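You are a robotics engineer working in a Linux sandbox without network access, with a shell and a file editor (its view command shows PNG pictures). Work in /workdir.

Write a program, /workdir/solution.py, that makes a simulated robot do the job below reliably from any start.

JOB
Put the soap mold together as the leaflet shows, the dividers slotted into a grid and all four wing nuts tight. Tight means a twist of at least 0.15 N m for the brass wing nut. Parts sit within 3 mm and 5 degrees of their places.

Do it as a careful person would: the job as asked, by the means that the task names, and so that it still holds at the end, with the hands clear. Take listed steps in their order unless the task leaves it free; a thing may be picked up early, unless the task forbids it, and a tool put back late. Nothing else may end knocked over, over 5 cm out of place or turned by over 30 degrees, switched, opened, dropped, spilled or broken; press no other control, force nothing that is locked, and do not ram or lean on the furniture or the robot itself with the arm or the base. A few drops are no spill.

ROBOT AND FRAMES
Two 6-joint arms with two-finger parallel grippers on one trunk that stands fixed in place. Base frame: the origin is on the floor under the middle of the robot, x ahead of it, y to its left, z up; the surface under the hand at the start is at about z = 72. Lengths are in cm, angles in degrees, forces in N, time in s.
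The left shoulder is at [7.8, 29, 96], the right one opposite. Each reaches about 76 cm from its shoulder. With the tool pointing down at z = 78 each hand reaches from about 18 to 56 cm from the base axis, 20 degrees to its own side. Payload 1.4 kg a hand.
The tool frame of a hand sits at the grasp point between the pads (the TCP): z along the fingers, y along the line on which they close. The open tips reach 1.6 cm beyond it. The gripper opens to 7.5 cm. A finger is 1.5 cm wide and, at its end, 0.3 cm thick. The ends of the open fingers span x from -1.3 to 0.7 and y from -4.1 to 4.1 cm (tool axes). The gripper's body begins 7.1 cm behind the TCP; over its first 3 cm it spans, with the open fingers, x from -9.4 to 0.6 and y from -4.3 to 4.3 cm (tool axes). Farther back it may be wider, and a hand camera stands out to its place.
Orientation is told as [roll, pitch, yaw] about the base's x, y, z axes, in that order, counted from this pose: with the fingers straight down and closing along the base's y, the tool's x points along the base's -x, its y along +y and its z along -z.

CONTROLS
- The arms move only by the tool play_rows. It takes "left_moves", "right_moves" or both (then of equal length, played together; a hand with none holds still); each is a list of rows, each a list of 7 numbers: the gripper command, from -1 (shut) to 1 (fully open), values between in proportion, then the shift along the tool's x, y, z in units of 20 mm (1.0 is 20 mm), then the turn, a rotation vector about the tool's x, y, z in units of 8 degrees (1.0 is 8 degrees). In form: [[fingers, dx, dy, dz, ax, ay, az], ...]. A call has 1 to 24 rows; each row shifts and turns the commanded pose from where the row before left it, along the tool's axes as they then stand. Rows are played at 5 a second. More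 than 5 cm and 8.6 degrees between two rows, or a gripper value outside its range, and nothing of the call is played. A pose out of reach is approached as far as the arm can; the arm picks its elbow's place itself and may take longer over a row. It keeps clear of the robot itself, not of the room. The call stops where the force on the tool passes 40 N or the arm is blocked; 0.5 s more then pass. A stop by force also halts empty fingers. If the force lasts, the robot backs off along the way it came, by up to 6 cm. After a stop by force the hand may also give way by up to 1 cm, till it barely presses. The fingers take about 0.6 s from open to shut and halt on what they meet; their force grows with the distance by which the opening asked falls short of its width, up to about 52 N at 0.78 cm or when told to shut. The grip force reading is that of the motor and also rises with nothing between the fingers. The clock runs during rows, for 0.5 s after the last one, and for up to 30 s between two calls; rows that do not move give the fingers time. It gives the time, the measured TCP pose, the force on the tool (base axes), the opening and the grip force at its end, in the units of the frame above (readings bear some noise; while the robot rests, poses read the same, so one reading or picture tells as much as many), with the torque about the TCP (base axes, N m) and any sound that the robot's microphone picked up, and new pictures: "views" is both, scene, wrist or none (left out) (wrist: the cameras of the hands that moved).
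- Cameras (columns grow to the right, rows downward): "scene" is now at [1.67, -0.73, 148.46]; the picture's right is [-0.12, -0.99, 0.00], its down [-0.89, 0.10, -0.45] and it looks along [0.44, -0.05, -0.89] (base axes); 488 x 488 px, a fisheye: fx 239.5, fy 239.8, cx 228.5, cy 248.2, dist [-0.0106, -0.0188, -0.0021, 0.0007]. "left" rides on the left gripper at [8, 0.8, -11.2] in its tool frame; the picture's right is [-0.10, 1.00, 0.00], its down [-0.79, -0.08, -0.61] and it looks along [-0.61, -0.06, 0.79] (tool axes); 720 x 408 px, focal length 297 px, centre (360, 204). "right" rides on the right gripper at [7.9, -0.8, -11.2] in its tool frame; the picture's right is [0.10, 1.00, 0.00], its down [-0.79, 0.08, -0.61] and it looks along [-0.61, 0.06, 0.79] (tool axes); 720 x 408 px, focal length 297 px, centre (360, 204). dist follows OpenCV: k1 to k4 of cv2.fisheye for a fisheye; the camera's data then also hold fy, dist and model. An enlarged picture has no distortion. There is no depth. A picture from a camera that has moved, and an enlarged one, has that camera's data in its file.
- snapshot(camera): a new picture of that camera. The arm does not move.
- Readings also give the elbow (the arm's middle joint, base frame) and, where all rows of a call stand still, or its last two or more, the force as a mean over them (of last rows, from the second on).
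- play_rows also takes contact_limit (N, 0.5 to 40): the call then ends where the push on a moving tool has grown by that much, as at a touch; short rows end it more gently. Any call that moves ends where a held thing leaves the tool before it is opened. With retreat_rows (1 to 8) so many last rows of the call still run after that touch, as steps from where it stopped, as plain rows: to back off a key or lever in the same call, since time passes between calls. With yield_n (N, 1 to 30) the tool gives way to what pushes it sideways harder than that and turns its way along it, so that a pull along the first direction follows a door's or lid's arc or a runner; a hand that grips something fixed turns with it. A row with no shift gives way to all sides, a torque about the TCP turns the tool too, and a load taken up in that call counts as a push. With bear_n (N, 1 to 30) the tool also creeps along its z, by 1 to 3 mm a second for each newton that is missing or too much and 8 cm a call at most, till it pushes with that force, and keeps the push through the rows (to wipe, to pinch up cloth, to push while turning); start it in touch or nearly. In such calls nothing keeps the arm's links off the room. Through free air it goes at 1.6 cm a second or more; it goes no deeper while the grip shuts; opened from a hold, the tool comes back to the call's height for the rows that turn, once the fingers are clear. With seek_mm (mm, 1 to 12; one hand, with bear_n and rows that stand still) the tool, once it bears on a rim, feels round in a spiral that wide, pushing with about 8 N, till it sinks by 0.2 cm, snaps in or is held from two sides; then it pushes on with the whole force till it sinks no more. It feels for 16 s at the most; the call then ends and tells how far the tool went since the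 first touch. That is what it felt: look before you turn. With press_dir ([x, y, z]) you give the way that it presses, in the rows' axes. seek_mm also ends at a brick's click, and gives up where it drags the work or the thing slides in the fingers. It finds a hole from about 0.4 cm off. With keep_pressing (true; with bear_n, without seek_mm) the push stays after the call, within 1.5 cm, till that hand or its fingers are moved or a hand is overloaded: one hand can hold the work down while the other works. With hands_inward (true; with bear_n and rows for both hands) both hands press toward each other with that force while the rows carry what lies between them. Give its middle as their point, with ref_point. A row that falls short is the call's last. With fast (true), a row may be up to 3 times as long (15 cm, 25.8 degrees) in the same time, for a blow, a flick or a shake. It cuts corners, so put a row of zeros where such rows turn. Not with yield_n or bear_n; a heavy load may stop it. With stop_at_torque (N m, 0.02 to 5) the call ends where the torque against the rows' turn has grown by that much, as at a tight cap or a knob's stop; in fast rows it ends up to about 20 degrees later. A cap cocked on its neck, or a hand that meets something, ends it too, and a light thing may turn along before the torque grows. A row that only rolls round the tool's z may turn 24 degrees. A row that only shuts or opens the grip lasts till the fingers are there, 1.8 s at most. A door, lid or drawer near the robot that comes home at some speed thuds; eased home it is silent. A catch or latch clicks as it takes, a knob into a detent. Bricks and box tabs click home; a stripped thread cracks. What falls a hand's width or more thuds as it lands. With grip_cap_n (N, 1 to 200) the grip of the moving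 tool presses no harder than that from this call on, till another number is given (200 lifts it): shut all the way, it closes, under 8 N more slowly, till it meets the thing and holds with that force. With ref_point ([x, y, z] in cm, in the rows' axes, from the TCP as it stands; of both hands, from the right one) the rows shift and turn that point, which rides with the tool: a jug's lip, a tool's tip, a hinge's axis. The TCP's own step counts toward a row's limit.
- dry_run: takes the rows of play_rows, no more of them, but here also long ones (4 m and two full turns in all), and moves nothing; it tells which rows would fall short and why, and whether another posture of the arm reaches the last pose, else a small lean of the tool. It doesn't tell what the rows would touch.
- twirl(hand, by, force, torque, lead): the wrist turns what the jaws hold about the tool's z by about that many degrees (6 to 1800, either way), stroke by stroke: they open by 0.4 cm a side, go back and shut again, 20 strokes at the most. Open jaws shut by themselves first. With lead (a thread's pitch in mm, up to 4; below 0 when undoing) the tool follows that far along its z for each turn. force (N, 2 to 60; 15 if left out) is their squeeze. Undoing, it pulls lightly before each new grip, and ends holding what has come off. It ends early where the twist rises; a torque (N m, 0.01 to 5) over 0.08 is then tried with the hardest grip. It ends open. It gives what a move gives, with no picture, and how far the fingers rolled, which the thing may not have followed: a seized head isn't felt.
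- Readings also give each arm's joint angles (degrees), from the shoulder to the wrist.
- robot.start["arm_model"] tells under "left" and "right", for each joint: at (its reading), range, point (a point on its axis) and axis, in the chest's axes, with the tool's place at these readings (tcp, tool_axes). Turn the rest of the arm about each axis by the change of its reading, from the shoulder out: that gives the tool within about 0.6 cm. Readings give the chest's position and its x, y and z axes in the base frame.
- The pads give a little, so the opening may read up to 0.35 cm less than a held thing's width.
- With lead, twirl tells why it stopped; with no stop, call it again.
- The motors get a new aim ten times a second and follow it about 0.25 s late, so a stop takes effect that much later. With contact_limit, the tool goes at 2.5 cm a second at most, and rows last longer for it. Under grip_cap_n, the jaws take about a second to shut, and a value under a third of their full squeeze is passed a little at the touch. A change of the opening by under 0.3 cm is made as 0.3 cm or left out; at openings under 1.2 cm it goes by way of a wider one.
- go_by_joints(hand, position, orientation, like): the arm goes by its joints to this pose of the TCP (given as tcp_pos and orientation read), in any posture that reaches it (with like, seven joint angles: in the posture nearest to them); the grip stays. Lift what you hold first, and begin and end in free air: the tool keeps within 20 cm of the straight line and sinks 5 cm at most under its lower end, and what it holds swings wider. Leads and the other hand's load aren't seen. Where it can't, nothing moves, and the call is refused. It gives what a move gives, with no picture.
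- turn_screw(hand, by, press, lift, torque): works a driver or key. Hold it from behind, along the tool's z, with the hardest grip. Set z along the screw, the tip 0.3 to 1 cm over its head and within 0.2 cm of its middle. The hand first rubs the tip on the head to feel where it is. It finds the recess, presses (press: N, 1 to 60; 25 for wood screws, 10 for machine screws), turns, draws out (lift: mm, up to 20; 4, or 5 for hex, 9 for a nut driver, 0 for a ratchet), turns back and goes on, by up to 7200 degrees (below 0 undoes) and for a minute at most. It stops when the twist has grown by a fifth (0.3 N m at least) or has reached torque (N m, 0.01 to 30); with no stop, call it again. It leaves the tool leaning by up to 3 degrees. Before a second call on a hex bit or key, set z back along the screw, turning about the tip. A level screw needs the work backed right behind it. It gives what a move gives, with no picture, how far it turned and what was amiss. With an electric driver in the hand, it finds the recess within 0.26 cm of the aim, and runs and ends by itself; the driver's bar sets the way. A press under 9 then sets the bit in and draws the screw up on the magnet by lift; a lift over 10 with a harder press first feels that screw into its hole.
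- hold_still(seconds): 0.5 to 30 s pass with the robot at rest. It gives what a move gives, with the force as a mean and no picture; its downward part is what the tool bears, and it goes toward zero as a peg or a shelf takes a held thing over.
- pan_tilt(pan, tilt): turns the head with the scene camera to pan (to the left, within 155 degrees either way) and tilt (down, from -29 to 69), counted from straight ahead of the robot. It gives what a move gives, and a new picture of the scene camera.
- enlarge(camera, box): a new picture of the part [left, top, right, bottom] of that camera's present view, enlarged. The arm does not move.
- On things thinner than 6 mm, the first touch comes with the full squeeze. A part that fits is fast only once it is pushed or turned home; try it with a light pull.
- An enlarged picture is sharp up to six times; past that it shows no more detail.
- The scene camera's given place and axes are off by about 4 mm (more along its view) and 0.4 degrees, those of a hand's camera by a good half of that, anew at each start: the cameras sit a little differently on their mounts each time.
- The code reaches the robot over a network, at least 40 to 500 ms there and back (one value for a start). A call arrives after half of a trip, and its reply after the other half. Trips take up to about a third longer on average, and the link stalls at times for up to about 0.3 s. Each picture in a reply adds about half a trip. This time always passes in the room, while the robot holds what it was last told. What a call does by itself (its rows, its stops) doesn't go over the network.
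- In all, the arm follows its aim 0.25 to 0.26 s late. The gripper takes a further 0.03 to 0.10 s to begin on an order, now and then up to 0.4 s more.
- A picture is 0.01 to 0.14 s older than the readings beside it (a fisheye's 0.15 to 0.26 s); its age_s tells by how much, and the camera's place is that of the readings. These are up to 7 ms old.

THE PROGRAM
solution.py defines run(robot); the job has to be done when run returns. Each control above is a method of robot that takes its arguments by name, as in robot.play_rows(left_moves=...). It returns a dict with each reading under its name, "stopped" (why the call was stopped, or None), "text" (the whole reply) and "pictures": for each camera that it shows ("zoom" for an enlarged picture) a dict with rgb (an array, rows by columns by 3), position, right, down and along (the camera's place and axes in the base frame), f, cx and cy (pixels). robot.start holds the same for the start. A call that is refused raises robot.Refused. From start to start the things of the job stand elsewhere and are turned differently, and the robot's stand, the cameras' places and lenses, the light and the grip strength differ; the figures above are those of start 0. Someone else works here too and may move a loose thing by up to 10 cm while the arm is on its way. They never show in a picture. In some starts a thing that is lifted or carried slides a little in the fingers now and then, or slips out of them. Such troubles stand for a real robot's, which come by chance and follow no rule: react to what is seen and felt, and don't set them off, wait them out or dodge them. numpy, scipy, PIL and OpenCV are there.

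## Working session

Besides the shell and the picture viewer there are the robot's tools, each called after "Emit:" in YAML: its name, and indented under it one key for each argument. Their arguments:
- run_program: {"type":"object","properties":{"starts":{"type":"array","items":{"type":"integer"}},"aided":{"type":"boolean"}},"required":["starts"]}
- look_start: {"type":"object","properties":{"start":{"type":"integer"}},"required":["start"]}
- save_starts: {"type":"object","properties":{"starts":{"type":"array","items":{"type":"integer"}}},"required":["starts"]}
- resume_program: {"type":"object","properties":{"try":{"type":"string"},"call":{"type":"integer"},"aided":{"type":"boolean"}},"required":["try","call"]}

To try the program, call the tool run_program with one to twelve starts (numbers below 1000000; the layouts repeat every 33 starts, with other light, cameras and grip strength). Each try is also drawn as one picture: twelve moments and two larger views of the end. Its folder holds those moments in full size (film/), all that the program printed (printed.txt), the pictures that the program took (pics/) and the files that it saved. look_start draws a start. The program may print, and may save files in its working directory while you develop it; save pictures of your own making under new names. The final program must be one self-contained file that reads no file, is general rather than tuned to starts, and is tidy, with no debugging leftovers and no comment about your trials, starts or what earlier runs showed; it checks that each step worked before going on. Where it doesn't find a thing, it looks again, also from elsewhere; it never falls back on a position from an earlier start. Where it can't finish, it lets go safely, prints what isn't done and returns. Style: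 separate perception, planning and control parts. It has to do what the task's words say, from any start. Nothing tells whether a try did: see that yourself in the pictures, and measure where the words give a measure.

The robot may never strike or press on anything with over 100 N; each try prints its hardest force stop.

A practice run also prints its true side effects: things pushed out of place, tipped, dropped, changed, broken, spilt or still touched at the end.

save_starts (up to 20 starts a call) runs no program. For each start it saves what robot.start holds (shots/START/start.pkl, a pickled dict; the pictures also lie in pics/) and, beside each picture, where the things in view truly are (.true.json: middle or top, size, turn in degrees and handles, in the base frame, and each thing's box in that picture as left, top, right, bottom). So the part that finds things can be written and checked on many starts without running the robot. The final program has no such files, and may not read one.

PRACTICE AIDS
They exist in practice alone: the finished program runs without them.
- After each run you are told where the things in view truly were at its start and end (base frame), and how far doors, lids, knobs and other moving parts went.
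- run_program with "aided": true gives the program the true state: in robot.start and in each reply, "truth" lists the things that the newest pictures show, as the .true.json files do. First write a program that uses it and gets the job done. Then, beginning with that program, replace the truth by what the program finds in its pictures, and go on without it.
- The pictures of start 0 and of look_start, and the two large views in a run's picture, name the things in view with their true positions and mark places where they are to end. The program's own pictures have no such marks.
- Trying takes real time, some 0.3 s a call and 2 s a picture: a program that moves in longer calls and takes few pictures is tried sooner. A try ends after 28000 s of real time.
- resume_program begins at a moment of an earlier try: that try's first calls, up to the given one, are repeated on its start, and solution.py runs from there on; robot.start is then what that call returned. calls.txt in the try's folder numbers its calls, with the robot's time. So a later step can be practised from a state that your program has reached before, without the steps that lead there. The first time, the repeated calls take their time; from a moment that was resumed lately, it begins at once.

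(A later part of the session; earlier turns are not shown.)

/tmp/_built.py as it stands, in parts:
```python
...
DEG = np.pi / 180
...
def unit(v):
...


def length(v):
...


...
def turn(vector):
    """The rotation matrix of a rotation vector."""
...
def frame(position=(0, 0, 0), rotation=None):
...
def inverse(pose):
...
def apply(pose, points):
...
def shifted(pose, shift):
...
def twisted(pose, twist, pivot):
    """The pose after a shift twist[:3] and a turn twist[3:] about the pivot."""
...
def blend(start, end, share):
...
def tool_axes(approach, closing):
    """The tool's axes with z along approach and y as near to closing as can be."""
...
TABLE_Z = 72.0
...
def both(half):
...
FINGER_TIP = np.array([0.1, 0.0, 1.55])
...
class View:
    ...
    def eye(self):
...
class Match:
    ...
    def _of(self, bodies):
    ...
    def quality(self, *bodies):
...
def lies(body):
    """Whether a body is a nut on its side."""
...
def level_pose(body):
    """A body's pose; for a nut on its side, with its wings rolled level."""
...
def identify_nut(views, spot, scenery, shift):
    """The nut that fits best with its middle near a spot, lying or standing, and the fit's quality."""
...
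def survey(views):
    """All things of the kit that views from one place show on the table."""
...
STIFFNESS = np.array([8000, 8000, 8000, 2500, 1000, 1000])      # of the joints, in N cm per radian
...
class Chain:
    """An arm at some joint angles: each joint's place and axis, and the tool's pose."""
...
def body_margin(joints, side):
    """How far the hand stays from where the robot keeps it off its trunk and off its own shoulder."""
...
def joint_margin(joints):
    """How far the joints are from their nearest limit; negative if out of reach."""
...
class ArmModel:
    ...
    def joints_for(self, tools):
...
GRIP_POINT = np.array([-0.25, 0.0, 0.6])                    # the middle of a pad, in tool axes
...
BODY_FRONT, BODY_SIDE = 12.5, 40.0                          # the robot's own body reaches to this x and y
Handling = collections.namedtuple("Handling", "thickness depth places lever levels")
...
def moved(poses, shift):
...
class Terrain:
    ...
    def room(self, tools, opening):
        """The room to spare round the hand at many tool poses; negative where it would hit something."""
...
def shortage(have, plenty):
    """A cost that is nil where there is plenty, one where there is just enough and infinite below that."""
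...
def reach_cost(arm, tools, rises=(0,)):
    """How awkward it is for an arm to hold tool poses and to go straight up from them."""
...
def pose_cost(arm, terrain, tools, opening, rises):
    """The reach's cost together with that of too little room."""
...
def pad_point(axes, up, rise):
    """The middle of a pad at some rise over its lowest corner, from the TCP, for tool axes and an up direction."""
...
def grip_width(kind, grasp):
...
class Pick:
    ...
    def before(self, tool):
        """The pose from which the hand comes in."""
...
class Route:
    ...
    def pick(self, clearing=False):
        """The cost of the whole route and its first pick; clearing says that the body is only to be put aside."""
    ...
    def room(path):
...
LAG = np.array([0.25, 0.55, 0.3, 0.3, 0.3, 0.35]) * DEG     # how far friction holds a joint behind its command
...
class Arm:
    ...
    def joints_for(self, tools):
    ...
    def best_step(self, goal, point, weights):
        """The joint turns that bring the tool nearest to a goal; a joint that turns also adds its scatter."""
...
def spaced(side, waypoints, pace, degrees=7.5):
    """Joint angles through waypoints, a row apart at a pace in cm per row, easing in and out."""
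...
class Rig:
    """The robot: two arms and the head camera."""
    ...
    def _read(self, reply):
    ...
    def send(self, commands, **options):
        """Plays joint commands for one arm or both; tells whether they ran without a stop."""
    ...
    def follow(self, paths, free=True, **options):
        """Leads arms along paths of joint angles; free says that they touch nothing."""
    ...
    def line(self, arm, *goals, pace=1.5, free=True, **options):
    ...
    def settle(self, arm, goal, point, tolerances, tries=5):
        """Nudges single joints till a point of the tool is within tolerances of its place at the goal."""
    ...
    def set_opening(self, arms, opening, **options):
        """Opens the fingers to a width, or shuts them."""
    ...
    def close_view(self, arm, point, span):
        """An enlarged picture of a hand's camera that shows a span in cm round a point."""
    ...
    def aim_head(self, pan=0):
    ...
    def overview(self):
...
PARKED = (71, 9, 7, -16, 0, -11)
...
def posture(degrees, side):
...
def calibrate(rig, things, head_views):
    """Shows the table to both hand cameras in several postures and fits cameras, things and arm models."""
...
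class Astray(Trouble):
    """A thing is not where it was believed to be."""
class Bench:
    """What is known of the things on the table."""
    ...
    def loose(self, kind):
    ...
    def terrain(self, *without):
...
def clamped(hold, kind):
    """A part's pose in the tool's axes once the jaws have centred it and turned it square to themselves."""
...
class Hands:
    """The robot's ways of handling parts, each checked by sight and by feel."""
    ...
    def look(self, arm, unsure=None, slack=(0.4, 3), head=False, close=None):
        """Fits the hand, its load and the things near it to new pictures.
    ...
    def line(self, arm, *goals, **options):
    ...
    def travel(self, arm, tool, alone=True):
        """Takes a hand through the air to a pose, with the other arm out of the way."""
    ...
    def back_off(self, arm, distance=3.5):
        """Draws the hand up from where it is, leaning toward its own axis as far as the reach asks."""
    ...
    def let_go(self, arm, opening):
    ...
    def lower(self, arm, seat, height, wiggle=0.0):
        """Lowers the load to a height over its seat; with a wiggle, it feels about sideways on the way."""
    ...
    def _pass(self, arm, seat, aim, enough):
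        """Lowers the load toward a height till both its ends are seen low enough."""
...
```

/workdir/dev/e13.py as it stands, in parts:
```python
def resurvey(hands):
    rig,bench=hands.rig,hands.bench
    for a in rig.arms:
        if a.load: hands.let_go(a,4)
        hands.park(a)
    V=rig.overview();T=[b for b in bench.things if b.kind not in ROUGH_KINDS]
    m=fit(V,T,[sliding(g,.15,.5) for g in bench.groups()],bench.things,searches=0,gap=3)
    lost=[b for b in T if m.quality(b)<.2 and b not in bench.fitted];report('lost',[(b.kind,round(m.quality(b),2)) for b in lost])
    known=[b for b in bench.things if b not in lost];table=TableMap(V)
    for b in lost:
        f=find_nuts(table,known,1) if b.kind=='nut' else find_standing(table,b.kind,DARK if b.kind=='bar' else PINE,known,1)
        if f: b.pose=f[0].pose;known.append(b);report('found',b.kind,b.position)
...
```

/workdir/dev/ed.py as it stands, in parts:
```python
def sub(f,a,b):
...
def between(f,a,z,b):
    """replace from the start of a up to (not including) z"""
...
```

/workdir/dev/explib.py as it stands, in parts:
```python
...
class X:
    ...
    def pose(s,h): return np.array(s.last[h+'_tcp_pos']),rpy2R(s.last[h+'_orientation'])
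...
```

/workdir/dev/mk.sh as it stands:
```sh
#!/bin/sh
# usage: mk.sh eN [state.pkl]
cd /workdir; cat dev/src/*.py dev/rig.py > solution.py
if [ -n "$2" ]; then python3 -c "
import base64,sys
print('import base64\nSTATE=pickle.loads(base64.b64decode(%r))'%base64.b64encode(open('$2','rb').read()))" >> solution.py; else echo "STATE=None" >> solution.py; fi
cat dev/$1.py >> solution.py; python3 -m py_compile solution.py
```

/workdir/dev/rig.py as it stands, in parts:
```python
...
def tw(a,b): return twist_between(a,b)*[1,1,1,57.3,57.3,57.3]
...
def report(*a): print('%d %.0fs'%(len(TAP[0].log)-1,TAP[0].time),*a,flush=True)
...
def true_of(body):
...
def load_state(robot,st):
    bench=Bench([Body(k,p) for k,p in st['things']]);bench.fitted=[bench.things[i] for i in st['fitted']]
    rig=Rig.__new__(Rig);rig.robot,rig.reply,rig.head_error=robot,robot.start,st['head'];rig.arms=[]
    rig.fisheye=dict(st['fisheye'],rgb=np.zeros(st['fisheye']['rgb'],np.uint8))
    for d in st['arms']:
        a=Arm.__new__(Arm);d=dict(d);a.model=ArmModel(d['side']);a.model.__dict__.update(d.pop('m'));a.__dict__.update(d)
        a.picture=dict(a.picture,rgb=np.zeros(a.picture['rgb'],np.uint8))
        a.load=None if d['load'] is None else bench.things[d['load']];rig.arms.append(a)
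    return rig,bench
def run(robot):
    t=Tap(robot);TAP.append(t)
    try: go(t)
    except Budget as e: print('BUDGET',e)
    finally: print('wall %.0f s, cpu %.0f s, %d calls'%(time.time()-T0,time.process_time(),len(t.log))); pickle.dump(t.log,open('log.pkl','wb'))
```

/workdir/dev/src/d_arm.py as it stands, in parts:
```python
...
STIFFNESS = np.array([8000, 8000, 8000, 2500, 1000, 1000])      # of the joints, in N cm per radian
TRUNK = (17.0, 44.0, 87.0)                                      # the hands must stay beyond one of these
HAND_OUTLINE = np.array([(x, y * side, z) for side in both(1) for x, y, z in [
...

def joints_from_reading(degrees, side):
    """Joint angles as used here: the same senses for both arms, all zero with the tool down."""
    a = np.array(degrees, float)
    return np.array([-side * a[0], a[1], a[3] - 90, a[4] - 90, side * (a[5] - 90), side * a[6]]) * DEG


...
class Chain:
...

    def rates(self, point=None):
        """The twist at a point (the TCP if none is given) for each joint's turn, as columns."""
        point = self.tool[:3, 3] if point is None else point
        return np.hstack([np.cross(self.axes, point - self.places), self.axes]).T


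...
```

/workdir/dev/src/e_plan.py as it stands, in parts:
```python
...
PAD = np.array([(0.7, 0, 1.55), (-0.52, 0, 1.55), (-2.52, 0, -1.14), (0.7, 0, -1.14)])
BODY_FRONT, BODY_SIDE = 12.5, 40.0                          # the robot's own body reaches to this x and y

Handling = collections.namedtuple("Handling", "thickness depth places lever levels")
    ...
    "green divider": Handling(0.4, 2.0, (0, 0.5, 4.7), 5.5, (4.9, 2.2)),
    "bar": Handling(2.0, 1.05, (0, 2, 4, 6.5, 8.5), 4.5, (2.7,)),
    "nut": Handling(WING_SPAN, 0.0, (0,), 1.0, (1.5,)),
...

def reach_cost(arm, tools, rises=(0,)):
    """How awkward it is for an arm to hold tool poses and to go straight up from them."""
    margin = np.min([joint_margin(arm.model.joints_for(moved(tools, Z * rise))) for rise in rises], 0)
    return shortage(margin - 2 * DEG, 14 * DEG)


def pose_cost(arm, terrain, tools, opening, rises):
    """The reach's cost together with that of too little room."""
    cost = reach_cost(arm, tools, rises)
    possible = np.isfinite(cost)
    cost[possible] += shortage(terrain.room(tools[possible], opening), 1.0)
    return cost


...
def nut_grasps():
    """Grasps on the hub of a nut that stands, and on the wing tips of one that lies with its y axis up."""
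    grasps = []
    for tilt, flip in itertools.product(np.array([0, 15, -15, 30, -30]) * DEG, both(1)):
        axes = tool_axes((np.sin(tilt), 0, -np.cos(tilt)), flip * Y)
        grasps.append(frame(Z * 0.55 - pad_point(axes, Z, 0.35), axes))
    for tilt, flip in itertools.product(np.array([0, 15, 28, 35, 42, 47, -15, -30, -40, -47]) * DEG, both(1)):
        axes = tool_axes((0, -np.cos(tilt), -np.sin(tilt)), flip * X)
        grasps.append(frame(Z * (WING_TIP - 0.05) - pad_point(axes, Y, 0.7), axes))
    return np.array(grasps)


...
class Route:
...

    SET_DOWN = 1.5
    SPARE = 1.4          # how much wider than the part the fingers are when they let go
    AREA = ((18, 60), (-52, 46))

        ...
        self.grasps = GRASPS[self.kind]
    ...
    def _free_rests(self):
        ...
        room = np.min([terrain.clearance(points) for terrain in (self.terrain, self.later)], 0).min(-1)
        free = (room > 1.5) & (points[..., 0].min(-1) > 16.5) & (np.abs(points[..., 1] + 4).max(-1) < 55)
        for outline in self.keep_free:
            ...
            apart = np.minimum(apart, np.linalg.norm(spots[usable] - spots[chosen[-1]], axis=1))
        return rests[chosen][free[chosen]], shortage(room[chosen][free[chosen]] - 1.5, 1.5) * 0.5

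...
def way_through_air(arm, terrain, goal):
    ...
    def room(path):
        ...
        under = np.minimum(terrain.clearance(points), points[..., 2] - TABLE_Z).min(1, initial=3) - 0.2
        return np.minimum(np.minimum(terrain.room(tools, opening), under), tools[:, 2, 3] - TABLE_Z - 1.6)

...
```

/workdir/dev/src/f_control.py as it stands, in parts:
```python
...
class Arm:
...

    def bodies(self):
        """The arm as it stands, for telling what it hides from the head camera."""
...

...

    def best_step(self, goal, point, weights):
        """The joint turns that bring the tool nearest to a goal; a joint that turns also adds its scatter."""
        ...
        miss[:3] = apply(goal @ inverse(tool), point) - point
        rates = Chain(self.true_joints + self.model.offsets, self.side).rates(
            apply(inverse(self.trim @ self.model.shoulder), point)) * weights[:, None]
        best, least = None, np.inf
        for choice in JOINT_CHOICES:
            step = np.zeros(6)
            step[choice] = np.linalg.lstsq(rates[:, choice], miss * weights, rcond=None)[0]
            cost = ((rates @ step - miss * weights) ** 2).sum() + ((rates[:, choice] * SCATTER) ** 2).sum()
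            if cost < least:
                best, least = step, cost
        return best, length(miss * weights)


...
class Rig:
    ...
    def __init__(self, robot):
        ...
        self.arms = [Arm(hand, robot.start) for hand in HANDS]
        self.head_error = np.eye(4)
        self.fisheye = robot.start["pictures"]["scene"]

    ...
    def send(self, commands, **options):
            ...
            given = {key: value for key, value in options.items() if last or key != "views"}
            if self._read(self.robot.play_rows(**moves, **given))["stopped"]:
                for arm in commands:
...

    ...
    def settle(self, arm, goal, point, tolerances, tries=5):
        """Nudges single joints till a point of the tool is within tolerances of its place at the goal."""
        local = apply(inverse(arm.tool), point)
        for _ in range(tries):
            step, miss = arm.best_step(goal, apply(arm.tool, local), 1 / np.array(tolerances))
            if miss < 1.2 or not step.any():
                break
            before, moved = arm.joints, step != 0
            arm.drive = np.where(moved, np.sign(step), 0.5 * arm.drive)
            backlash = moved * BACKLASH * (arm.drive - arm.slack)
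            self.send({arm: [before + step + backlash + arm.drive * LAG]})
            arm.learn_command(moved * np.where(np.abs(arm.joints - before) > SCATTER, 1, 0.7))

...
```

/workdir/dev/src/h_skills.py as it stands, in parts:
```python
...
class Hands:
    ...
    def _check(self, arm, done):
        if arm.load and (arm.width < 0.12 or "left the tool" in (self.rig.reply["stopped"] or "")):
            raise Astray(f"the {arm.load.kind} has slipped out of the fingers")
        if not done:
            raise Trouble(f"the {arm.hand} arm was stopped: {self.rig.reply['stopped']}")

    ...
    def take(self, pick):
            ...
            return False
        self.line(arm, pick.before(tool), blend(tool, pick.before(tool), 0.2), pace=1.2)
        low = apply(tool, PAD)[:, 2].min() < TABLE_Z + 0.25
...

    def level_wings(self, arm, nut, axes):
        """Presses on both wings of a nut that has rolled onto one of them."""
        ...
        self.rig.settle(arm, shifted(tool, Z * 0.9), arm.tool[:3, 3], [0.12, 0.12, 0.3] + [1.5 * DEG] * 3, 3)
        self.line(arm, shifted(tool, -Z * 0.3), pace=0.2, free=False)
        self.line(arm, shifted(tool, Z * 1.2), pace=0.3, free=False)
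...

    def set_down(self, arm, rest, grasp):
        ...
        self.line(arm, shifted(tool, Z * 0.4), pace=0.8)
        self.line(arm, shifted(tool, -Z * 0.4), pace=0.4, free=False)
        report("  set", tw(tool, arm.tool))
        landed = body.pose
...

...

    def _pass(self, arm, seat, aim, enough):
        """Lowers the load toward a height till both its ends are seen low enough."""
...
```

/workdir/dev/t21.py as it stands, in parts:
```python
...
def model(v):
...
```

View /tmp/m.png

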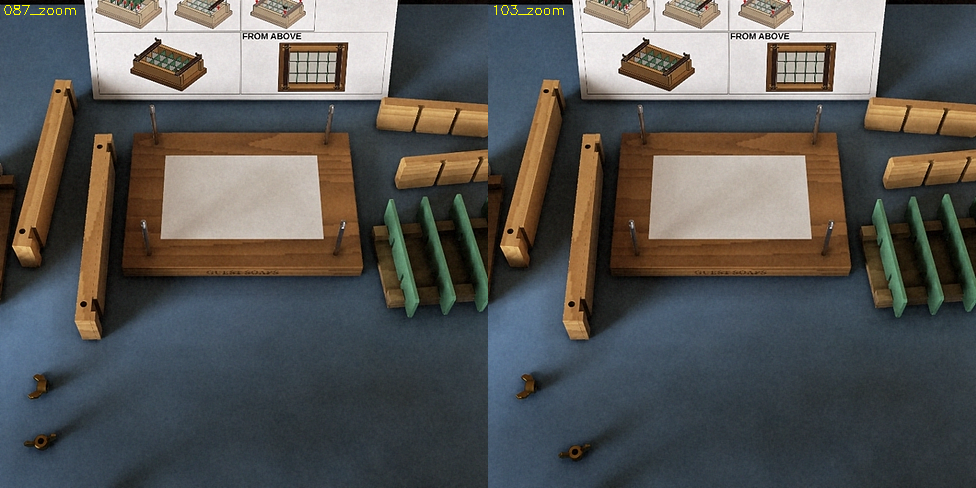

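```bash
cd /workdir; python3 - <<'E'
import sys;sys.path.insert(0,'dev')
from ed import *
between('d','TRUNK = (','\n\ndef joints_from_reading','''TRUNK = (17.2, 45.0, 87.0)                                      # the hands must stay beyond one of these
HAND_OUTLINE = np.array([(x, y * side, z) for side in both(1) for x, y, z in [
    (0, 4.1, 1.6), (0.2, 6.0, -3.5), (-9.9, 5.4, -4.7), (-8.8, 4.8, -10.3), (9.1, 1.3, -11.0), (9.6, 1.5, -13.0)]])
''')
sub('d','''    def rates(self, point=None):''','''    def give(self, direction):
        """How far the tool gives way along a direction, in cm for each newton."""
        return float(((direction @ self.rates()[:3]) ** 2 / STIFFNESS).sum())

    def rates(self, point=None):''')
between('e','def reach_cost','def pose_cost','''def reach_cost(arm, tools, rises=(0,)):
    """How awkward it is for an arm to hold tool poses and to go straight up from them."""
    joints = np.array([arm.model.joints_for(moved(tools, Z * rise)) for rise in rises])
    cost = shortage(joint_margin(joints).min(0) - 2 * DEG, 14 * DEG)
    near = np.isfinite(cost) & (tools[..., 0, 3] < 38)
    if near.any():
        cost[near] += shortage(np.min([body_margin(level[near], arm.side) for level in joints], 0) - 0.5, 2.0)
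    return cost


''')
sub('e','''        return np.minimum(np.minimum(terrain.room(tools, opening), under), tools[:, 2, 3] - TABLE_Z - 1.6)''','''        return np.min([terrain.room(tools, opening), under, tools[:, 2, 3] - TABLE_Z - 1.6,
                       3 * body_margin(np.array(path), arm.side)], 0)''')
sub('e','''BODY_FRONT, BODY_SIDE = 12.5, 40.0                          # the robot's own body reaches to this x and y
''','')
sub('e','''            free = (points[..., 2] > TABLE_Z + self.OVER_TABLE) \\
                & ((points[..., 0] > BODY_FRONT) | (np.abs(points[..., 1]) > BODY_SIDE))
''','''            free = points[..., 2] > TABLE_Z + self.OVER_TABLE
''')
sub('e','AREA = ((18, 60), (-52, 46))','AREA = ((21, 60), (-52, 46))')
sub('e','(points[..., 0].min(-1) > 16.5)','(points[..., 0].min(-1) > 18)')
sub('e','Handling(2.0, 1.05,','Handling(2.0, 0.92,')
sub('e','frame(Z * 0.55 - pad_point(axes, Z, 0.35), axes)','frame(Z * 0.6 - pad_point(axes, Z, 0.3), axes)')
sub('e','pad_point(axes, Y, 0.7), axes)','pad_point(axes, Y, 0.52), axes)')
sub('e','''        return rests[chosen][free[chosen]], shortage(room[chosen][free[chosen]] - 1.5, 1.5) * 0.5''','''        rests, room = rests[chosen][free[chosen]], room[chosen][free[chosen]]
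        return rests, shortage(room - 1.5, 1.5) * 0.5 + 1.5 * (rests[:, 2, 2] < 0.5)''')
sub('f','''            if self._read(self.robot.play_rows(**moves, **given))["stopped"]:''','''            reply = self._read(self.robot.play_rows(**moves, **given))
            self.stop = reply["stopped"] or ("a pose was out of reach" if "out of reach" in reply["text"] else None)
            if self.stop:''')
sub('f','''        self.head_error = np.eye(4)
''','''        self.head_error, self.stop = np.eye(4), None
''')
sub('f','''    def bodies(self):''','''    def press_depth(self, newtons):
        """How far below what it touches the tool is to be led, to press with about that force."""
        return float(np.clip(newtons * Chain(self.joints, self.side).give(Z), 0.15, 1.2))

    def bodies(self):''')
sub('f','''    def best_step(self, goal, point, weights):''','''    def best_step(self, goal, point, weights):''')
sub('f','''        rates = Chain(self.true_joints + self.model.offsets, self.side).rates(
            apply(inverse(self.trim @ self.model.shoulder), point)) * weights[:, None]
''','''        miss = weights @ miss
        rates = weights @ Chain(self.true_joints + self.model.offsets, self.side).rates(
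            apply(inverse(self.trim @ self.model.shoulder), point))
''')
sub('f','rates[:, choice], miss * weights, rcond','rates[:, choice], miss, rcond')
sub('f','((rates @ step - miss * weights) ** 2)','((rates @ step - miss) ** 2)')
sub('f','return best, length(miss * weights)','return best, length(miss)')
sub('f','''        """Nudges single joints till a point of the tool is within tolerances of its place at the goal."""
        local = apply(inverse(arm.tool), point)
        for _ in range(tries):
            step, miss = arm.best_step(goal, apply(arm.tool, local), 1 / np.array(tolerances))''','''        """Nudges single joints till a point of the tool is within tolerances of its place at the goal.

        The tolerances are for shifts along and turns about three axes: along the pads, across them, and up.
        """
        local, across = apply(inverse(arm.tool), point), unit(goal[:3, 1] * (1, 1, 0))
        weights = np.kron(np.eye(2), [np.cross(across, Z), across, Z]) / np.array(tolerances)[:, None]
        for _ in range(tries):
            step, miss = arm.best_step(goal, apply(arm.tool, local), weights)''')
sub('f','''            self.send({arm: [before + step + backlash + arm.drive * LAG]})
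''','''            if not self.send({arm: [before + step + backlash + arm.drive * LAG]}):
                break
''')
sub('h','''"left the tool" in (self.rig.reply["stopped"] or "")''','''"left the tool" in (self.rig.stop or "")''')
sub('h','''{self.rig.reply['stopped']}''','''{self.rig.stop}''')
between('h','''        self.line(arm, pick.before(tool), blend(tool''','''    def level_wings''','''        delicate = lies(body) and not pick.skewed
        self.line(arm, pick.before(tool), shifted(tool, Z * (0.15 if small else 0)), pace=1.0)
        if small:
            rig.settle(arm, tool, apply(arm.tool, FINGER_TIP), [0.15, 0.05, 0.08] + [1.5 * DEG] * 3, 6)
        report("  down", (inverse(tool) @ arm.tool)[:3, 3], tw(tool, arm.tool)[2:])
        rig.set_opening([arm], 0, grip_cap_n=7 if delicate else 200)
        report("  shut", arm.width, (inverse(tool) @ arm.tool)[:3, 3])
        surplus = 0 if pick.skewed else arm.width - grip_width(body.kind, pick.grasp)
        if arm.width < 0.12 or not (-0.13 if delicate else -0.4) < surplus < 0.4:
            self.let_go(arm, pick.opening)
            self.back_off(arm)
            raise Astray(f"the fingers did not close well on the {body.kind}")
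        turned = twisted(body.pose, np.r_[0, 0, 0, pick.skew], apply(tool, GRIP_POINT))
        arm.load, arm.hold = body, clamped(inverse(arm.tool) @ turned, body.kind)
        self.line(arm, shifted(arm.tool, Z * 2.0), pace=0.8, grip_cap_n=18 if delicate else 200)
        return True

''')
sub('h','self.line(arm, shifted(tool, -Z * 0.3), pace=0.2, free=False)','self.line(arm, shifted(tool, -Z * min(arm.press_depth(3), 0.4)), pace=0.2, free=False)')
sub('h','''        self.line(arm, shifted(tool, -Z * 0.4), pace=0.4, free=False)
''','''        self.line(arm, shifted(tool, -Z * min(arm.press_depth(4), 0.2 if body.kind == "nut" else 0.4)), pace=0.3, free=False)
''')
sub('h','if all(self._pass(arm, seat, level - 1.4, level - 0.5) for level in levels) \\\n                    and self._pass(arm, seat, -0.8, 0.2):','if all(self._pass(arm, seat, level, 0.5) for level in levels) and self._pass(arm, seat, 0, -0.2):')
between('h','    def _pass(','            felt =','''    def _pass(self, arm, seat, level, depth):
        """Lowers the load at a level till both its ends are seen to be that deep below it."""
        body, enough = arm.load, level - depth
        for wiggle in (0, 0.2, 0.35):
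            aim = level - max(arm.press_depth(6), depth + 0.25)
            self.lower(arm, seat, aim, wiggle)
''')
sub('dev/rig.py',"rig.arms=[]\n","rig.arms=[];rig.stop=None\n")
sub('dev/e13.py',"lost=[b for b in T if m.quality(b)<.2 and b not in bench.fitted]","lost=[b for b in T if (b is sus or m.quality(b)<.2 and len(m._of([b]))>15) and b not in bench.fitted]")
sub('dev/e13.py',"def resurvey(hands):","def resurvey(hands,sus):")
sub('dev/e13.py',"resurvey(hands)\n","resurvey(hands,body)\n")
sub('dev/rig.py',"""    except Budget as e: print('BUDGET',e)
""","""    except Budget as e: print('BUDGET',e)
    except Exception as e:
        import traceback
        print('EXC',repr(e),[(f.name,f.lineno) for f in traceback.extract_tb(e.__traceback__)][-6:])
""")
E
sh dev/mk.sh e13; sed -n 1,60p dev/t20.py
```

```text
from lib import *
class FakeArm:
    def __init__(s,hand):
        s.hand,s.side=hand,HANDS[hand];s.model=ArmModel(s.side);s.joints=posture(PARKED,s.side);s.load=None;s.width=s.opening=4
arms=[FakeArm(h) for h in HANDS]
LL=layouts();ims=[]
def go_to(arm,terrain,tool):
    q=arm.model.joints_for(tool);legs=way_through_air(arm,terrain,q);arm.joints=q
def others(things,b): return [t for t in things if t is not b]
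def do(things,body,route,clearing,log,extra):
    for n in range(5):
        r=route()
        cost,p=r.pick(clearing)
        if p is None: log.append('FAIL '+body.kind+str(body.position[:2]));return None
        a=p.arm;a.opening=a.width=p.opening;t=p.tool
        try:
            go_to(a,Terrain(things),p.before(t))
            a.load,a.hold=body,inverse(p.grasp);a.opening=a.width=HANDLING[body.kind].thickness;a.joints=a.model.joints_for(shifted(t,Z*2))
            pose,tool,fin=r.place(a,p.grasp,clearing,upright=(body.kind!='nut') if p.skewed else None)
            go_to(a,r.terrain,shifted(tool,Z*(HANDLING[body.kind].levels[0]+1 if fin else 2)))
        except Trouble as e: log.append('TROUBLE %s %s'%(body.kind,e));a.load=None;return None
        a.load=None;body.pose=pose;a.joints=a.model.joints_for(shifted(tool,Z*3))
        if p.skew.any() or not fin or cost>1.2: log.append('%s%s%s c%.1f t%.0f%s'%(a.hand[0].upper(),':',body.kind[:5],cost,angle_between(t[:3,2],-Z)/DEG,' skew%s'%np.rint(p.skew/DEG).astype(int) if p.skew.any() else '')) if body.kind!='nut' or cost>4 else None
        if not fin: extra.append(Body(body.kind,pose))
        if fin or clearing: return pose
    log.append('LOOP '+body.kind)
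for s in map(int,sys.argv[1:]):
    t0=time.time();things=LL[s];base=things[0];log=[];extra=[];orig=[Body(b.kind,b.pose) for b in things]
    for a in arms: a.joints=posture(PARKED,a.side)
    goal=base_goal(arms,things,base);block=in_the_way(things,base,goal)
    future=Body('base',goal)
    for b in block:
        if b.kind not in HANDLING or 'div' in b.kind: log.append('FIXED '+b.kind);continue
        seats=[[goal@p for p in seat] for seat in seats_of(b.kind)]
        do(things,b,lambda:Route(arms,b,goals_for(arms,b.kind,seats),Terrain(others(things,b)),Terrain([future]+[t for t in things[1:] if t is not b and t not in in_the_way(things,base,goal)]),[grown(corridor(base,goal),2),grown(footprint(future),4.5)]),True,log,extra)
    try:
        for a in arms: g=stud_grasp(a,Terrain(things[1:]),base,goal)[1];log.append('stud t%.0f'%(angle_between(g[:3,2],-Z)/DEG))
    except Trouble as e: log.append(str(e))
    base.pose=goal;extra.append(future);done=[]
    for kind in HANDLING:
        seats=[[goal@p for p in seat] for seat in seats_of(kind)]
        for _ in range(len(seats)):
            loose=[b for b in things if b.kind==kind and b not in done]
            mk=lambda b:Route(arms,b,goals_for(arms,kind,seats),Terrain(others(things,b)))
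            b=min(loose,key=lambda b:b.position[0])
            pose=do(things,b,lambda:mk(b),False,log,extra);done.append(b)
            if pose is not None: seats=[st for st in seats if length(st[0][:3,3]-pose[:3,3])>1]
            else: things.remove(b)
    print(s,'%.0fs'%(time.time()-t0),'base',orig[0].position[:2],goal[:2,3],[b.kind[:5] for b in block],' | '.join(log),flush=True)
    ims.append(draw_layout(orig,str(s),extra=extra))
mont(ims,'/tmp/m%s.png'%sys.argv[1],4)
```

Emit:
run_program:
  starts: [0,3,11]
  aided: true

```text
start 0: the program ran to its end; ended at 157 s after 71 calls; force stops 0; side effects: none; picture: runs/020_start0/film.png
truly, at the start (base frame, cm): long mold wall middle [49.6, 15.8, 74.5], turned 1.0 degrees; short mold wall middle [59.3, -30.0, 74.5], turned -83.0 degrees; dark clamp bar middle [38.5, -48.8, 72.6], turned -29.0 degrees; long mold wall middle [59.3, 23.2, 74.5], turned -4.0 degrees; short mold wall middle [68.0, -28.6, 74.5], turned -96.0 degrees; dark clamp bar middle [56.3, 46.7, 72.6], turned 139.0 degrees; long white divider middle [49.4, 33.7, 75.0], turned 2.0 degrees; long white divider middle [49.5, 29.5, 75.0], turned 2.0 degrees; short green divider middle [45.6, -20.9, 75.0], turned 5.0 degrees; short green divider middle [46.0, -25.1, 75.0], turned 5.0 degrees; short green divider middle [46.4, -29.3, 75.0], turned 5.0 degrees; short green divider middle [46.8, -33.5, 75.0], turned 5.0 degrees; brass wing nut middle [40.3, -7.5, 72.7], turned 163.0 degrees; brass wing nut middle [35.6, -20.3, 72.7], turned -95.0 degrees; brass wing nut middle [36.9, 5.0, 72.7], turned 28.0 degrees; brass wing nut middle [39.4, -38.6, 72.7], turned 1.0 degrees
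truly, at the end (base frame, cm): long mold wall middle [49.6, 15.8, 74.5], turned 1.0 degrees; short mold wall middle [59.3, -30.0, 74.5], turned -83.0 degrees; dark clamp bar middle [38.5, -48.8, 72.6], turned -29.0 degrees; long mold wall middle [59.3, 23.2, 74.5], turned -4.0 degrees; short mold wall middle [68.0, -28.6, 74.5], turned -96.0 degrees; dark clamp bar middle [56.3, 46.7, 72.6], turned 139.0 degrees; long white divider middle [49.4, 33.7, 75.0], turned 2.0 degrees; long white divider middle [49.5, 29.5, 75.0], turned 2.0 degrees; short green divider middle [45.6, -20.9, 75.0], turned 5.0 degrees; short green divider middle [46.0, -25.1, 75.0], turned 5.0 degrees; short green divider middle [46.4, -29.3, 75.0], turned 5.0 degrees; short green divider middle [46.8, -33.5, 75.0], turned 5.0 degrees; brass wing nut middle [40.3, -7.5, 72.7], turned 163.0 degrees; brass wing nut middle [35.6, -20.3, 72.7], turned -95.0 degrees; brass wing nut middle [37.1, 4.7, 72.6], turned 37.0 degrees; brass wing nut middle [39.4, -38.6, 72.7], turned 1.0 degrees
17 63s take right nut 0.49 [ 0.07  0.11  0.01 -0.84 -0.23 -0.02] skew [0. 0. 0.]
20 68s   down [-0.05  0.03  0.  ] [ 0.02 -0.84 -0.66  0.2 ]
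21 70s   shut 3.24 [-0.12  0.07  0.05]
23 73s ASTRAY the fingers did not close well on the nut
28 81s lost [('nut', 0.74)]
28 81s found nut [36.59  6.11 72.71]
32 93s take right nut 0.5 [  0.09   0.12   0.01  10.   -15.98  -0.52] skew [0. 0. 0.]
41 106s take right nut 0.51 [ -0.3    0.06  -0.08   9.33 -15.5    0.33] skew [0. 0. 0.]
48 117s take right nut 0.51 [ -0.06   0.03  -0.01   9.71 -15.7   -1.3 ] skew [0. 0. 0.]
55 129s take right nut 0.52 [ 0.18  0.2  -0.07 -9.27 15.94 -0.04] skew [0. 0. 0.]
61 138s take right nut 0.51 [ 0.04  0.05 -0.02 -8.96 16.02  0.08] skew [0. 0. 0.]
67 149s take right nut 0.49 [ 0.09  0.15 -0.06 -8.34 15.19 -0.2 ] skew [0. 0. 0.]
EXC Trouble('bring') [('run', 2263), ('go', 2318), ('prep', 2311), ('bring', 2297)]
wall 148 s, cpu 38 s, 72 calls

start 3: the program ran to its end; ended at 257 s after 129 calls; force stops 0; side effects: none; picture: runs/020_start3/film.png
truly, at the start (base frame, cm): long mold wall middle [57.0, 18.9, 74.5], turned -2.0 degrees; short mold wall middle [36.7, 1.9, 74.5], turned 102.0 degrees; dark clamp bar middle [56.9, -49.1, 72.6], turned -5.0 degrees; long mold wall middle [47.3, 24.4, 74.5], turned 3.0 degrees; short mold wall middle [61.6, -32.1, 74.5], turned 83.0 degrees; dark clamp bar middle [39.0, 43.7, 72.6], turned 129.0 degrees; long white divider middle [59.4, 37.1, 75.0], turned 7.0 degrees; long white divider middle [59.9, 33.0, 75.0], turned 7.0 degrees; short green divider middle [47.3, -22.6, 75.0], turned -9.0 degrees; short green divider middle [46.7, -26.7, 75.0], turned -9.0 degrees; short green divider middle [46.0, -30.9, 75.0], turned -9.0 degrees; short green divider middle [45.3, -35.0, 75.0], turned -9.0 degrees; brass wing nut middle [34.1, -10.3, 72.7], turned -91.0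 degrees; brass wing nut middle [29.1, -14.4, 72.7], turned -142.0 degrees; brass wing nut middle [31.2, 3.2, 72.7], turned -98.0 degrees; brass wing nut middle [53.4, -42.5, 72.7], turned -15.0 degrees
truly, at the end (base frame, cm): long mold wall middle [57.0, 18.9, 74.5], turned -2.0 degrees; short mold wall middle [26.4, 29.1, 74.5], turned -100.0 degrees; dark clamp bar middle [56.9, -49.1, 72.6], turned -5.0 degrees; long mold wall middle [47.3, 24.4, 74.5], turned 3.0 degrees; short mold wall middle [61.6, -32.1, 74.5], turned 83.0 degrees; dark clamp bar middle [39.0, 43.7, 72.6], turned 129.0 degrees; long white divider middle [59.4, 37.1, 75.0], turned 7.0 degrees; long white divider middle [59.9, 33.0, 75.0], turned 7.0 degrees; short green divider middle [47.3, -22.6, 75.0], turned -9.0 degrees; short green divider middle [46.7, -26.7, 75.0], turned -9.0 degrees; short green divider middle [46.0, -30.9, 75.0], turned -9.0 degrees; brass wing nut middle [34.8, -12.0, 72.7], turned -49.0 degrees; brass wing nut middle [32.2, 41.0, 73.0], turned 38.0 degrees; brass wing nut middle [35.0, 33.2, 72.7], turned -179.0 degrees; wide divider holder middle [46.3, -28.8, 73.0], turned -99.0 degrees; soap mold base middle [55.0, -2.0, 76.8], turned -90.0 degrees
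16 64s take left short wall 0.78 [0.01 0.17 0.   0.   0.   0.24] skew [0. 0. 0.]
17 67s   down [-0.13  0.11  0.2 ] [-0.2  -0.08  0.19 -0.02]
18 68s   shut 1.32 [-0.15  0.04  0.25]
20 69s   held 0.72 1.32 [ 0.    0.02 -0.17 -0.08 -0.6  -0.25] ([36.5, 2.0, 76.1], 102.0, 1, [73.5, 78.6])
24 79s   set [-0.01 -0.12  0.17 -0.13  0.6   0.09]
27 82s   lies 0.75 [ 0.28  0.12  0.    0.    0.   -0.27]
27 82s   true ([26.4, 29.1, 74.5], -100.0, 0, [72.0, 77.0])
30 88s take left nut 0.43 [-0.2  -0.01 -0.   -0.51  0.5   2.47] skew [0. 0. 0.]
33 92s   down [-0.03 -0.02 -0.07] [ 0.07  0.08 -0.06  0.89]
34 95s   shut 3.33 [-0.03 -0.02 -0.06]
37 96s   held 0.46 3.3 [-0.01  0.19  0.03 -1.03 -0.96 -0.08] ([31.1, 3.3, 74.6], -96.0, 90, [73.8, 75.4])
40 104s   set [ 0.06  0.03 -0.2  -0.02 -0.15  0.23]
44 106s   lies 0.46 [ -0.27   0.05  -0.13  -0.37 -20.82   1.47]
44 106s   true ([35.0, 33.2, 72.7], -179.0, 90, [71.5, 74.0])
47 114s take left nut 0.43 [ 0.06 -0.   -0.   -0.91  1.15 -0.28] skew [0. 0. 0.]
54 122s   down [ 0.28  0.07 -0.01] [-0.15 -0.5   0.49  0.81]
55 124s   shut 3.33 [0.04 0.09 0.03]
58 125s   held 0.48 3.3 [-0.02  0.01  0.03  0.72  0.11  0.19] ([29.1, -14.2, 74.5], -143.0, 90, [73.7, 75.2])
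62 138s   set [-0.    0.07 -0.15 -0.47 -0.1  -0.07]
66 140s   lies 0.46 [ 0.04 -0.07  0.    0.    0.   -2.38]
66 140s   true ([32.2, 41.0, 73.0], 38.0, 0, [72.0, 73.9])
71 155s take left nut 0.58 [-0.11  0.06  0.    4.2  -1.43 -5.55] skew [0. 0. 0.]
78 163s   down [ 0.17 -0.01 -0.04] [ 0.13 -0.16  1.01  0.34]
79 166s   shut 3.23 [ 0.21  0.08 -0.03]
81 168s ASTRAY the fingers did not close well on the nut
86 177s lost [('nut', 0.53)]
86 177s found nut [ 35.91 -10.34  72.75]
90 188s take left nut 0.47 [ -0.07  -0.18  -0.   -20.1   -3.7   -6.89] skew [0. 0. 0.]
97 199s take left nut 0.44 [  0.05  -0.19   0.02 -15.41  -0.18  -2.36] skew [0. 0. 0.]
103 209s take left nut 0.46 [-0.08 -0.12  0.02 -9.09  1.55 12.01] skew [0. 0. 0.]
110 220s take left nut 0.48 [ 0.09 -0.19  0.04 -8.08 -0.31 10.17] skew [0. 0. 0.]
118 232s take left nut 0.42 [-0.    0.19  0.09 -9.79 -1.88 18.28] skew [0. 0. 0.]
123 247s take right nut 0.48 [ 0.29 -0.33 -0.24 13.24 12.89 -1.09] skew [0. 0. 0.]
EXC Trouble('bring') [('run', 2263), ('go', 2318), ('prep', 2311), ('bring', 2297)]
wall 234 s, cpu 47 s, 130 calls

start 11: the program ran to its end; ended at 170 s after 83 calls; force stops 0; side effects: none; picture: runs/020_start11/film.png
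truly, at the start (base frame, cm): long mold wall middle [52.9, 22.5, 74.5], turned 174.0 degrees; short mold wall middle [65.6, -32.4, 74.5], turned -130.0 degrees; dark clamp bar middle [47.8, -43.3, 72.6], turned -11.0 degrees; long mold wall middle [55.5, 28.9, 74.5], turned -4.0 degrees; short mold wall middle [33.2, -28.0, 74.5], turned -111.0 degrees; dark clamp bar middle [39.0, 49.6, 72.6], turned 35.0 degrees; long white divider middle [52.0, 39.1, 75.0], turned 0.0 degrees; long white divider middle [52.0, 34.9, 75.0], turned 0.0 degrees; short green divider middle [46.5, -19.4, 75.0], turned 2.0 degrees; short green divider middle [46.7, -23.6, 75.0], turned 2.0 degrees; short green divider middle [46.8, -27.8, 75.0], turned 2.0 degrees; short green divider middle [46.9, -32.0, 75.0], turned 2.0 degrees; brass wing nut middle [32.7, -9.4, 72.7], turned 80.0 degrees; brass wing nut middle [29.8, 21.9, 72.7], turned 73.0 degrees; brass wing nut middle [24.6, -10.3, 72.7], turned -3.0 degrees; brass wing nut middle [29.1, 5.6, 72.7], turned -150.0 degrees
truly, at the end (base frame, cm): long mold wall middle [52.9, 22.5, 74.5], turned 174.0 degrees; short mold wall middle [65.6, -32.4, 74.5], turned -130.0 degrees; dark clamp bar middle [47.8, -43.3, 72.6], turned -11.0 degrees; long mold wall middle [55.5, 28.9, 74.5], turned -4.0 degrees; short mold wall middle [33.2, -28.0, 74.5], turned -111.0 degrees; dark clamp bar middle [39.0, 49.6, 72.6], turned 35.0 degrees; long white divider middle [52.0, 39.1, 75.0], turned 0.0 degrees; long white divider middle [52.0, 34.9, 75.0], turned 0.0 degrees; short green divider middle [46.5, -19.4, 75.0], turned 2.0 degrees; short green divider middle [46.7, -23.6, 75.0], turned 2.0 degrees; short green divider middle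 [46.8, -27.8, 75.0], turned 2.0 degrees; short green divider middle [46.9, -32.0, 75.0], turned 2.0 degrees; brass wing nut middle [29.9, 34.8, 72.7], turned 159.0 degrees; brass wing nut middle [29.8, 21.9, 72.7], turned 73.0 degrees; brass wing nut middle [33.4, 28.1, 73.0], turned 0.0 degrees; soap mold base middle [42.4, 1.3, 76.8], turned -83.0 degrees
17 58s take right nut 0.33 [-0.07 -0.01 -0.01 -2.22  0.76 -0.83] skew [0. 0. 0.]
18 61s   down [ 0.01 -0.01 -0.04] [ 0.02  0.12  0.33 -0.09]
19 63s   shut 3.31 [-0.02 -0.05 -0.01]
22 64s   held 0.44 3.28 [-0.16 -0.09 -0.01 -0.2  -0.55  9.52] ([24.8, -10.3, 74.8], -3.0, 90, [73.8, 75.9])
26 76s   set [ 0.07 -0.06  0.03 -0.23 -0.04 -0.01]
30 79s   lies 0.37 [ 0.3  -0.41  0.    0.    0.    1.35]
30 79s   true ([33.1, -41.4, 73.0], 141.0, 0, [72.0, 73.9])
35 90s take left nut 0.49 [-0.05  0.01 -0.01 -0.8   0.48 -1.92] skew [0. 0. 0.]
37 93s   down [-0.03 -0.02  0.04] [-0.02 -0.42 -0.1   0.9 ]
38 95s   shut 3.29 [-0.1  -0.01  0.09]
41 96s   held 0.55 3.29 [-0.   -0.06 -0.43 -0.18  0.51 -0.37] ([28.9, 5.9, 74.6], -150.0, 91, [73.8, 75.3])
45 106s   set [-0.02 -0.02  0.02  0.05  0.2  -0.14]
49 109s   lies 0.47 [0.45 0.15 0.   0.   0.   0.14]
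49 109s   true ([33.4, 28.1, 73.0], 0.0, 0, [72.0, 73.9])
53 117s take left nut 0.46 [ 0.23 -0.02 -0.    4.32 -1.87 -5.45] skew [0. 0. 0.]
55 121s   down [ 0.01 -0.01 -0.02] [ 0.02 -0.08 -0.16  0.57]
56 123s   shut 3.3 [0.05 0.09 0.16]
59 124s   held 0.51 3.29 [ 0.    0.19  0.03  2.08  0.74 -0.05] ([32.4, -9.0, 74.3], 81.0, 87, [73.5, 75.1])
63 134s   set [-0.28 -0.15 -0.16 -0.42  0.58  0.02]
67 137s   lies 0.5 [ -0.15   0.09  -0.03  -6.96 -17.58  -0.56]
67 137s   true ([29.9, 34.8, 72.7], 159.0, 90, [71.5, 74.0])
76 160s studs [0.59, 0.59]
77 164s drawn [ 1.3   0.25 -0.59  0.34 -2.57  0.37] [-0.6, 0.7, -0.4]
77 164s drawn [ 0.35 -0.07 -0.17 -0.04 -0.51 -0.24] [0.3, -0.4, -0.4]
83 170s base 0.04 [-0.04  0.19  0.    0.    0.   -0.23] [ 0.97 -0.16  0.    0.    0.   -3.29]
wall 159 s, cpu 31 s, 84 calls
```

```bash
cd /workdir; python3 dev/calls.py 020_start11 74 79 | cut -c1-260; cat > dev/e15.py <<'E'
def short(t): return t and (t['centre'],t['yaw'],t.get('tilt'),t.get('foot_top_z'))
def flip_path(pose,lean,tilt,flip,opening):
    axes=tool_axes(turn(Z*tilt)@np.array([0,-np.cos(lean),-np.sin(lean)]),flip*Z)
    t=frame(np.array([0,0,1.35])-pad_point(axes,Y,0.45)-axes[:,1]*flip*opening/2,axes)
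    return np.array([pose@shifted(t,np.array([0,u,b])) for b,u in ((1.8,3),(1.1,0),(-.2,0),(-1.6,1.3),(-1.6,3.2))])
def go(robot):
    MAX_CALLS[0]=160;MAX_WALL[0]=400
    rig=Rig(robot)
    rig.follow({a:spaced(a.side,[a.joints,posture(PARKED,a.side)],3.5) for a in rig.arms})
    rig.aim_head();V=rig.overview();things=survey(V)
    calibrate(rig,things,V)
    bench=Bench(things);hands=Hands(rig,bench);arms=rig.arms
    k=int(robot.start['left_tcp_pos'][0]*100)
    for i,nut in enumerate(bench.loose('nut')):
      lean=[5,25][(k+i)%2]*DEG;rolled=(k//2+i//2)%2
      for attempt in range(2):
        ter=bench.terrain(nut);opts=[]
        for a in arms:
            for tilt in (0,-12,12):
                for f in (1,-1):
                    P=flip_path(level_pose(nut),lean,tilt*DEG,f,5.0)
                    opts.append((pose_cost(a,ter,P,5.0,(0,)).max()+abs(tilt)/20,a.hand,tilt,f))
        c,h,tilt,f=min(opts)
        if not np.isfinite(c): report('skip',nut.position);break
        a=arms[h=='right'];path=lambda:flip_path(level_pose(nut),lean,tilt*DEG,f,5.0)
        try:
            a.opening=5.0;hands.travel(a,path()[0])
            m=hands.look(a,nut,(.4,10),close=nut.position)
            if m.quality(nut)<.25: report('not there');break
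            if rolled and attempt==0:
                P=path();t=P[2];p=level_pose(nut)
                t=shifted(t,p[:3,0]*1.7+p[:3,1]*.3+p[:3,2]*.0)
                hands.line(a,shifted(t,Z*2),t,pace=.5);hands.line(a,shifted(t,Z*2),P[0],pace=.8);robot.hold_still(seconds=2)
                q,n=identify_nut([rig.close_view(a,nut.position,7)],apply(nut.pose,Z*.85)[:2],things,.4);nut.pose=n.pose
                m=hands.look(a,nut,(.4,10),close=nut.position)
            before=short(true_of(nut));P=path()
            hands.line(a,P[0],shifted(P[1],Z*.15),pace=1.0)
            rig.settle(a,P[1],apply(a.tool,FINGER_TIP),[.12,.3,.1]+[2*DEG]*3,3)
            hands.line(a,P[2],P[3],pace=.25);hands.line(a,P[4],pace=.8)
            spot=apply(nut.pose,-Z*1.0)
            v=rig.close_view(a,spot,9);q,n=identify_nut([v],spot[:2],things,.7)
            report('FLIP',round(lean/DEG),tilt,'roll %.0f'%(np.arcsin(nut.pose[2,0])/DEG),'->',short(true_of(nut))[2:],'q %.2f'%q,'up' if not lies(n) else 'lies',apply(inverse(level_pose(nut)),n.position)[[0,2]])
            nut.pose=n.pose
            if not lies(n): break
        except Trouble as e: report('T',e);break
E
sh dev/mk.sh e15
```

```text
74 155s play l 6  p [46.17, 13.85, 79.8] o [1.2, -1.1, -0.1] j [20.5, 53.4, 0.0, 68.5, 57.5, 91.5, 20.4] F [-5.2, 2.2, 1.4] T [0.02, 0.0, -0.01] w 2.59 0.0 
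75 157s play r 6  p [46.53, -8.45, 79.7] o [-1.1, 1.8, 2.9] j [26.0, 64.8, 0.0, 47.3, 70.0, 90.3, 23.1] F [2.2, 0.9, 1.6] T [0.0, 0.05, -0.02] w 2.65 0.0 
76 160s play l 1 {'grip_cap_n': 15} p [46.06, 14.0, 79.48] o [1.7, -0.6, -0.2] j [20.5, 53.9, 0.0, 68.4, 57.7, 91.8, 20.3] F [-1.8, 2.0, 0.9] T [-0.1, -0.06, -0.02] w 0.59 16.7 
76 160s play r 1 {'grip_cap_n': 15} p [46.37, -8.55, 79.32] o [-1.7, 2.3, 3.0] j [26.0, 65.3, 0.0, 47.4, 70.2, 90.6, 23.0] F [-2.9, -1.6, 0.6] T [0.05, -0.05, 0.0] w 0.59 15.7 
77 164s play l 18  p [30.33, 11.27, 78.82] o [1.6, -3.7, 0.0] j [34.8, 27.4, 0.0, 116.7, 33.8, 93.4, 34.8] F [-0.6, 0.7, -0.4] T [0.06, -0.05, 0.0] w 0.51 12.0 stopped in row 18 (right hand): the held thing left the tool; the commanded pose is now the measured
77 164s play r 18  p [29.67, -11.6, 79.03] o [-1.9, 1.4, 2.5] j [34.0, 29.7, 0.0, 113.4, 39.1, 90.9, 31.5] F [0.3, -0.4, -0.4] T [0.0, 0.01, 0.01] w 0.0 40.2 stopped in row 18 (right hand): the held thing left the tool; the commanded pose is now the measured o
78 165s play l 1  p [30.32, 11.26, 78.83] o [1.6, -3.7, 0.0] j [34.8, 27.4, 0.0, 116.7, 33.8, 93.4, 34.8] F [0.7, 0.2, -0.2] T [-0.01, -0.01, -0.06] w 0.51 12.2 
78 165s play r 1  p [29.67, -11.6, 79.03] o [-1.9, 1.4, 2.5] j [34.0, 29.7, 0.0, 113.4, 39.1, 90.9, 31.5] F [1.1, 0.8, 0.2] T [-0.01, -0.03, -0.01] w 0.0 39.8 
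79 166s play l 1  p [30.22, 11.32, 78.84] o [1.8, -3.4, 0.0] j [34.7, 27.4, 0.0, 116.7, 34.1, 93.4, 34.8] F [-0.8, 0.9, -0.3] T [0.0, -0.04, 0.03] w 2.61 0.1 
79 166s play r 1  p [29.67, -11.59, 79.03] o [-1.9, 1.4, 2.5] j [34.0, 29.7, 0.0, 113.4, 39.1, 90.9, 31.5] F [0.2, 0.0, 0.4] T [-0.01, 0.0, 0.01] w 2.6 0.1 
```

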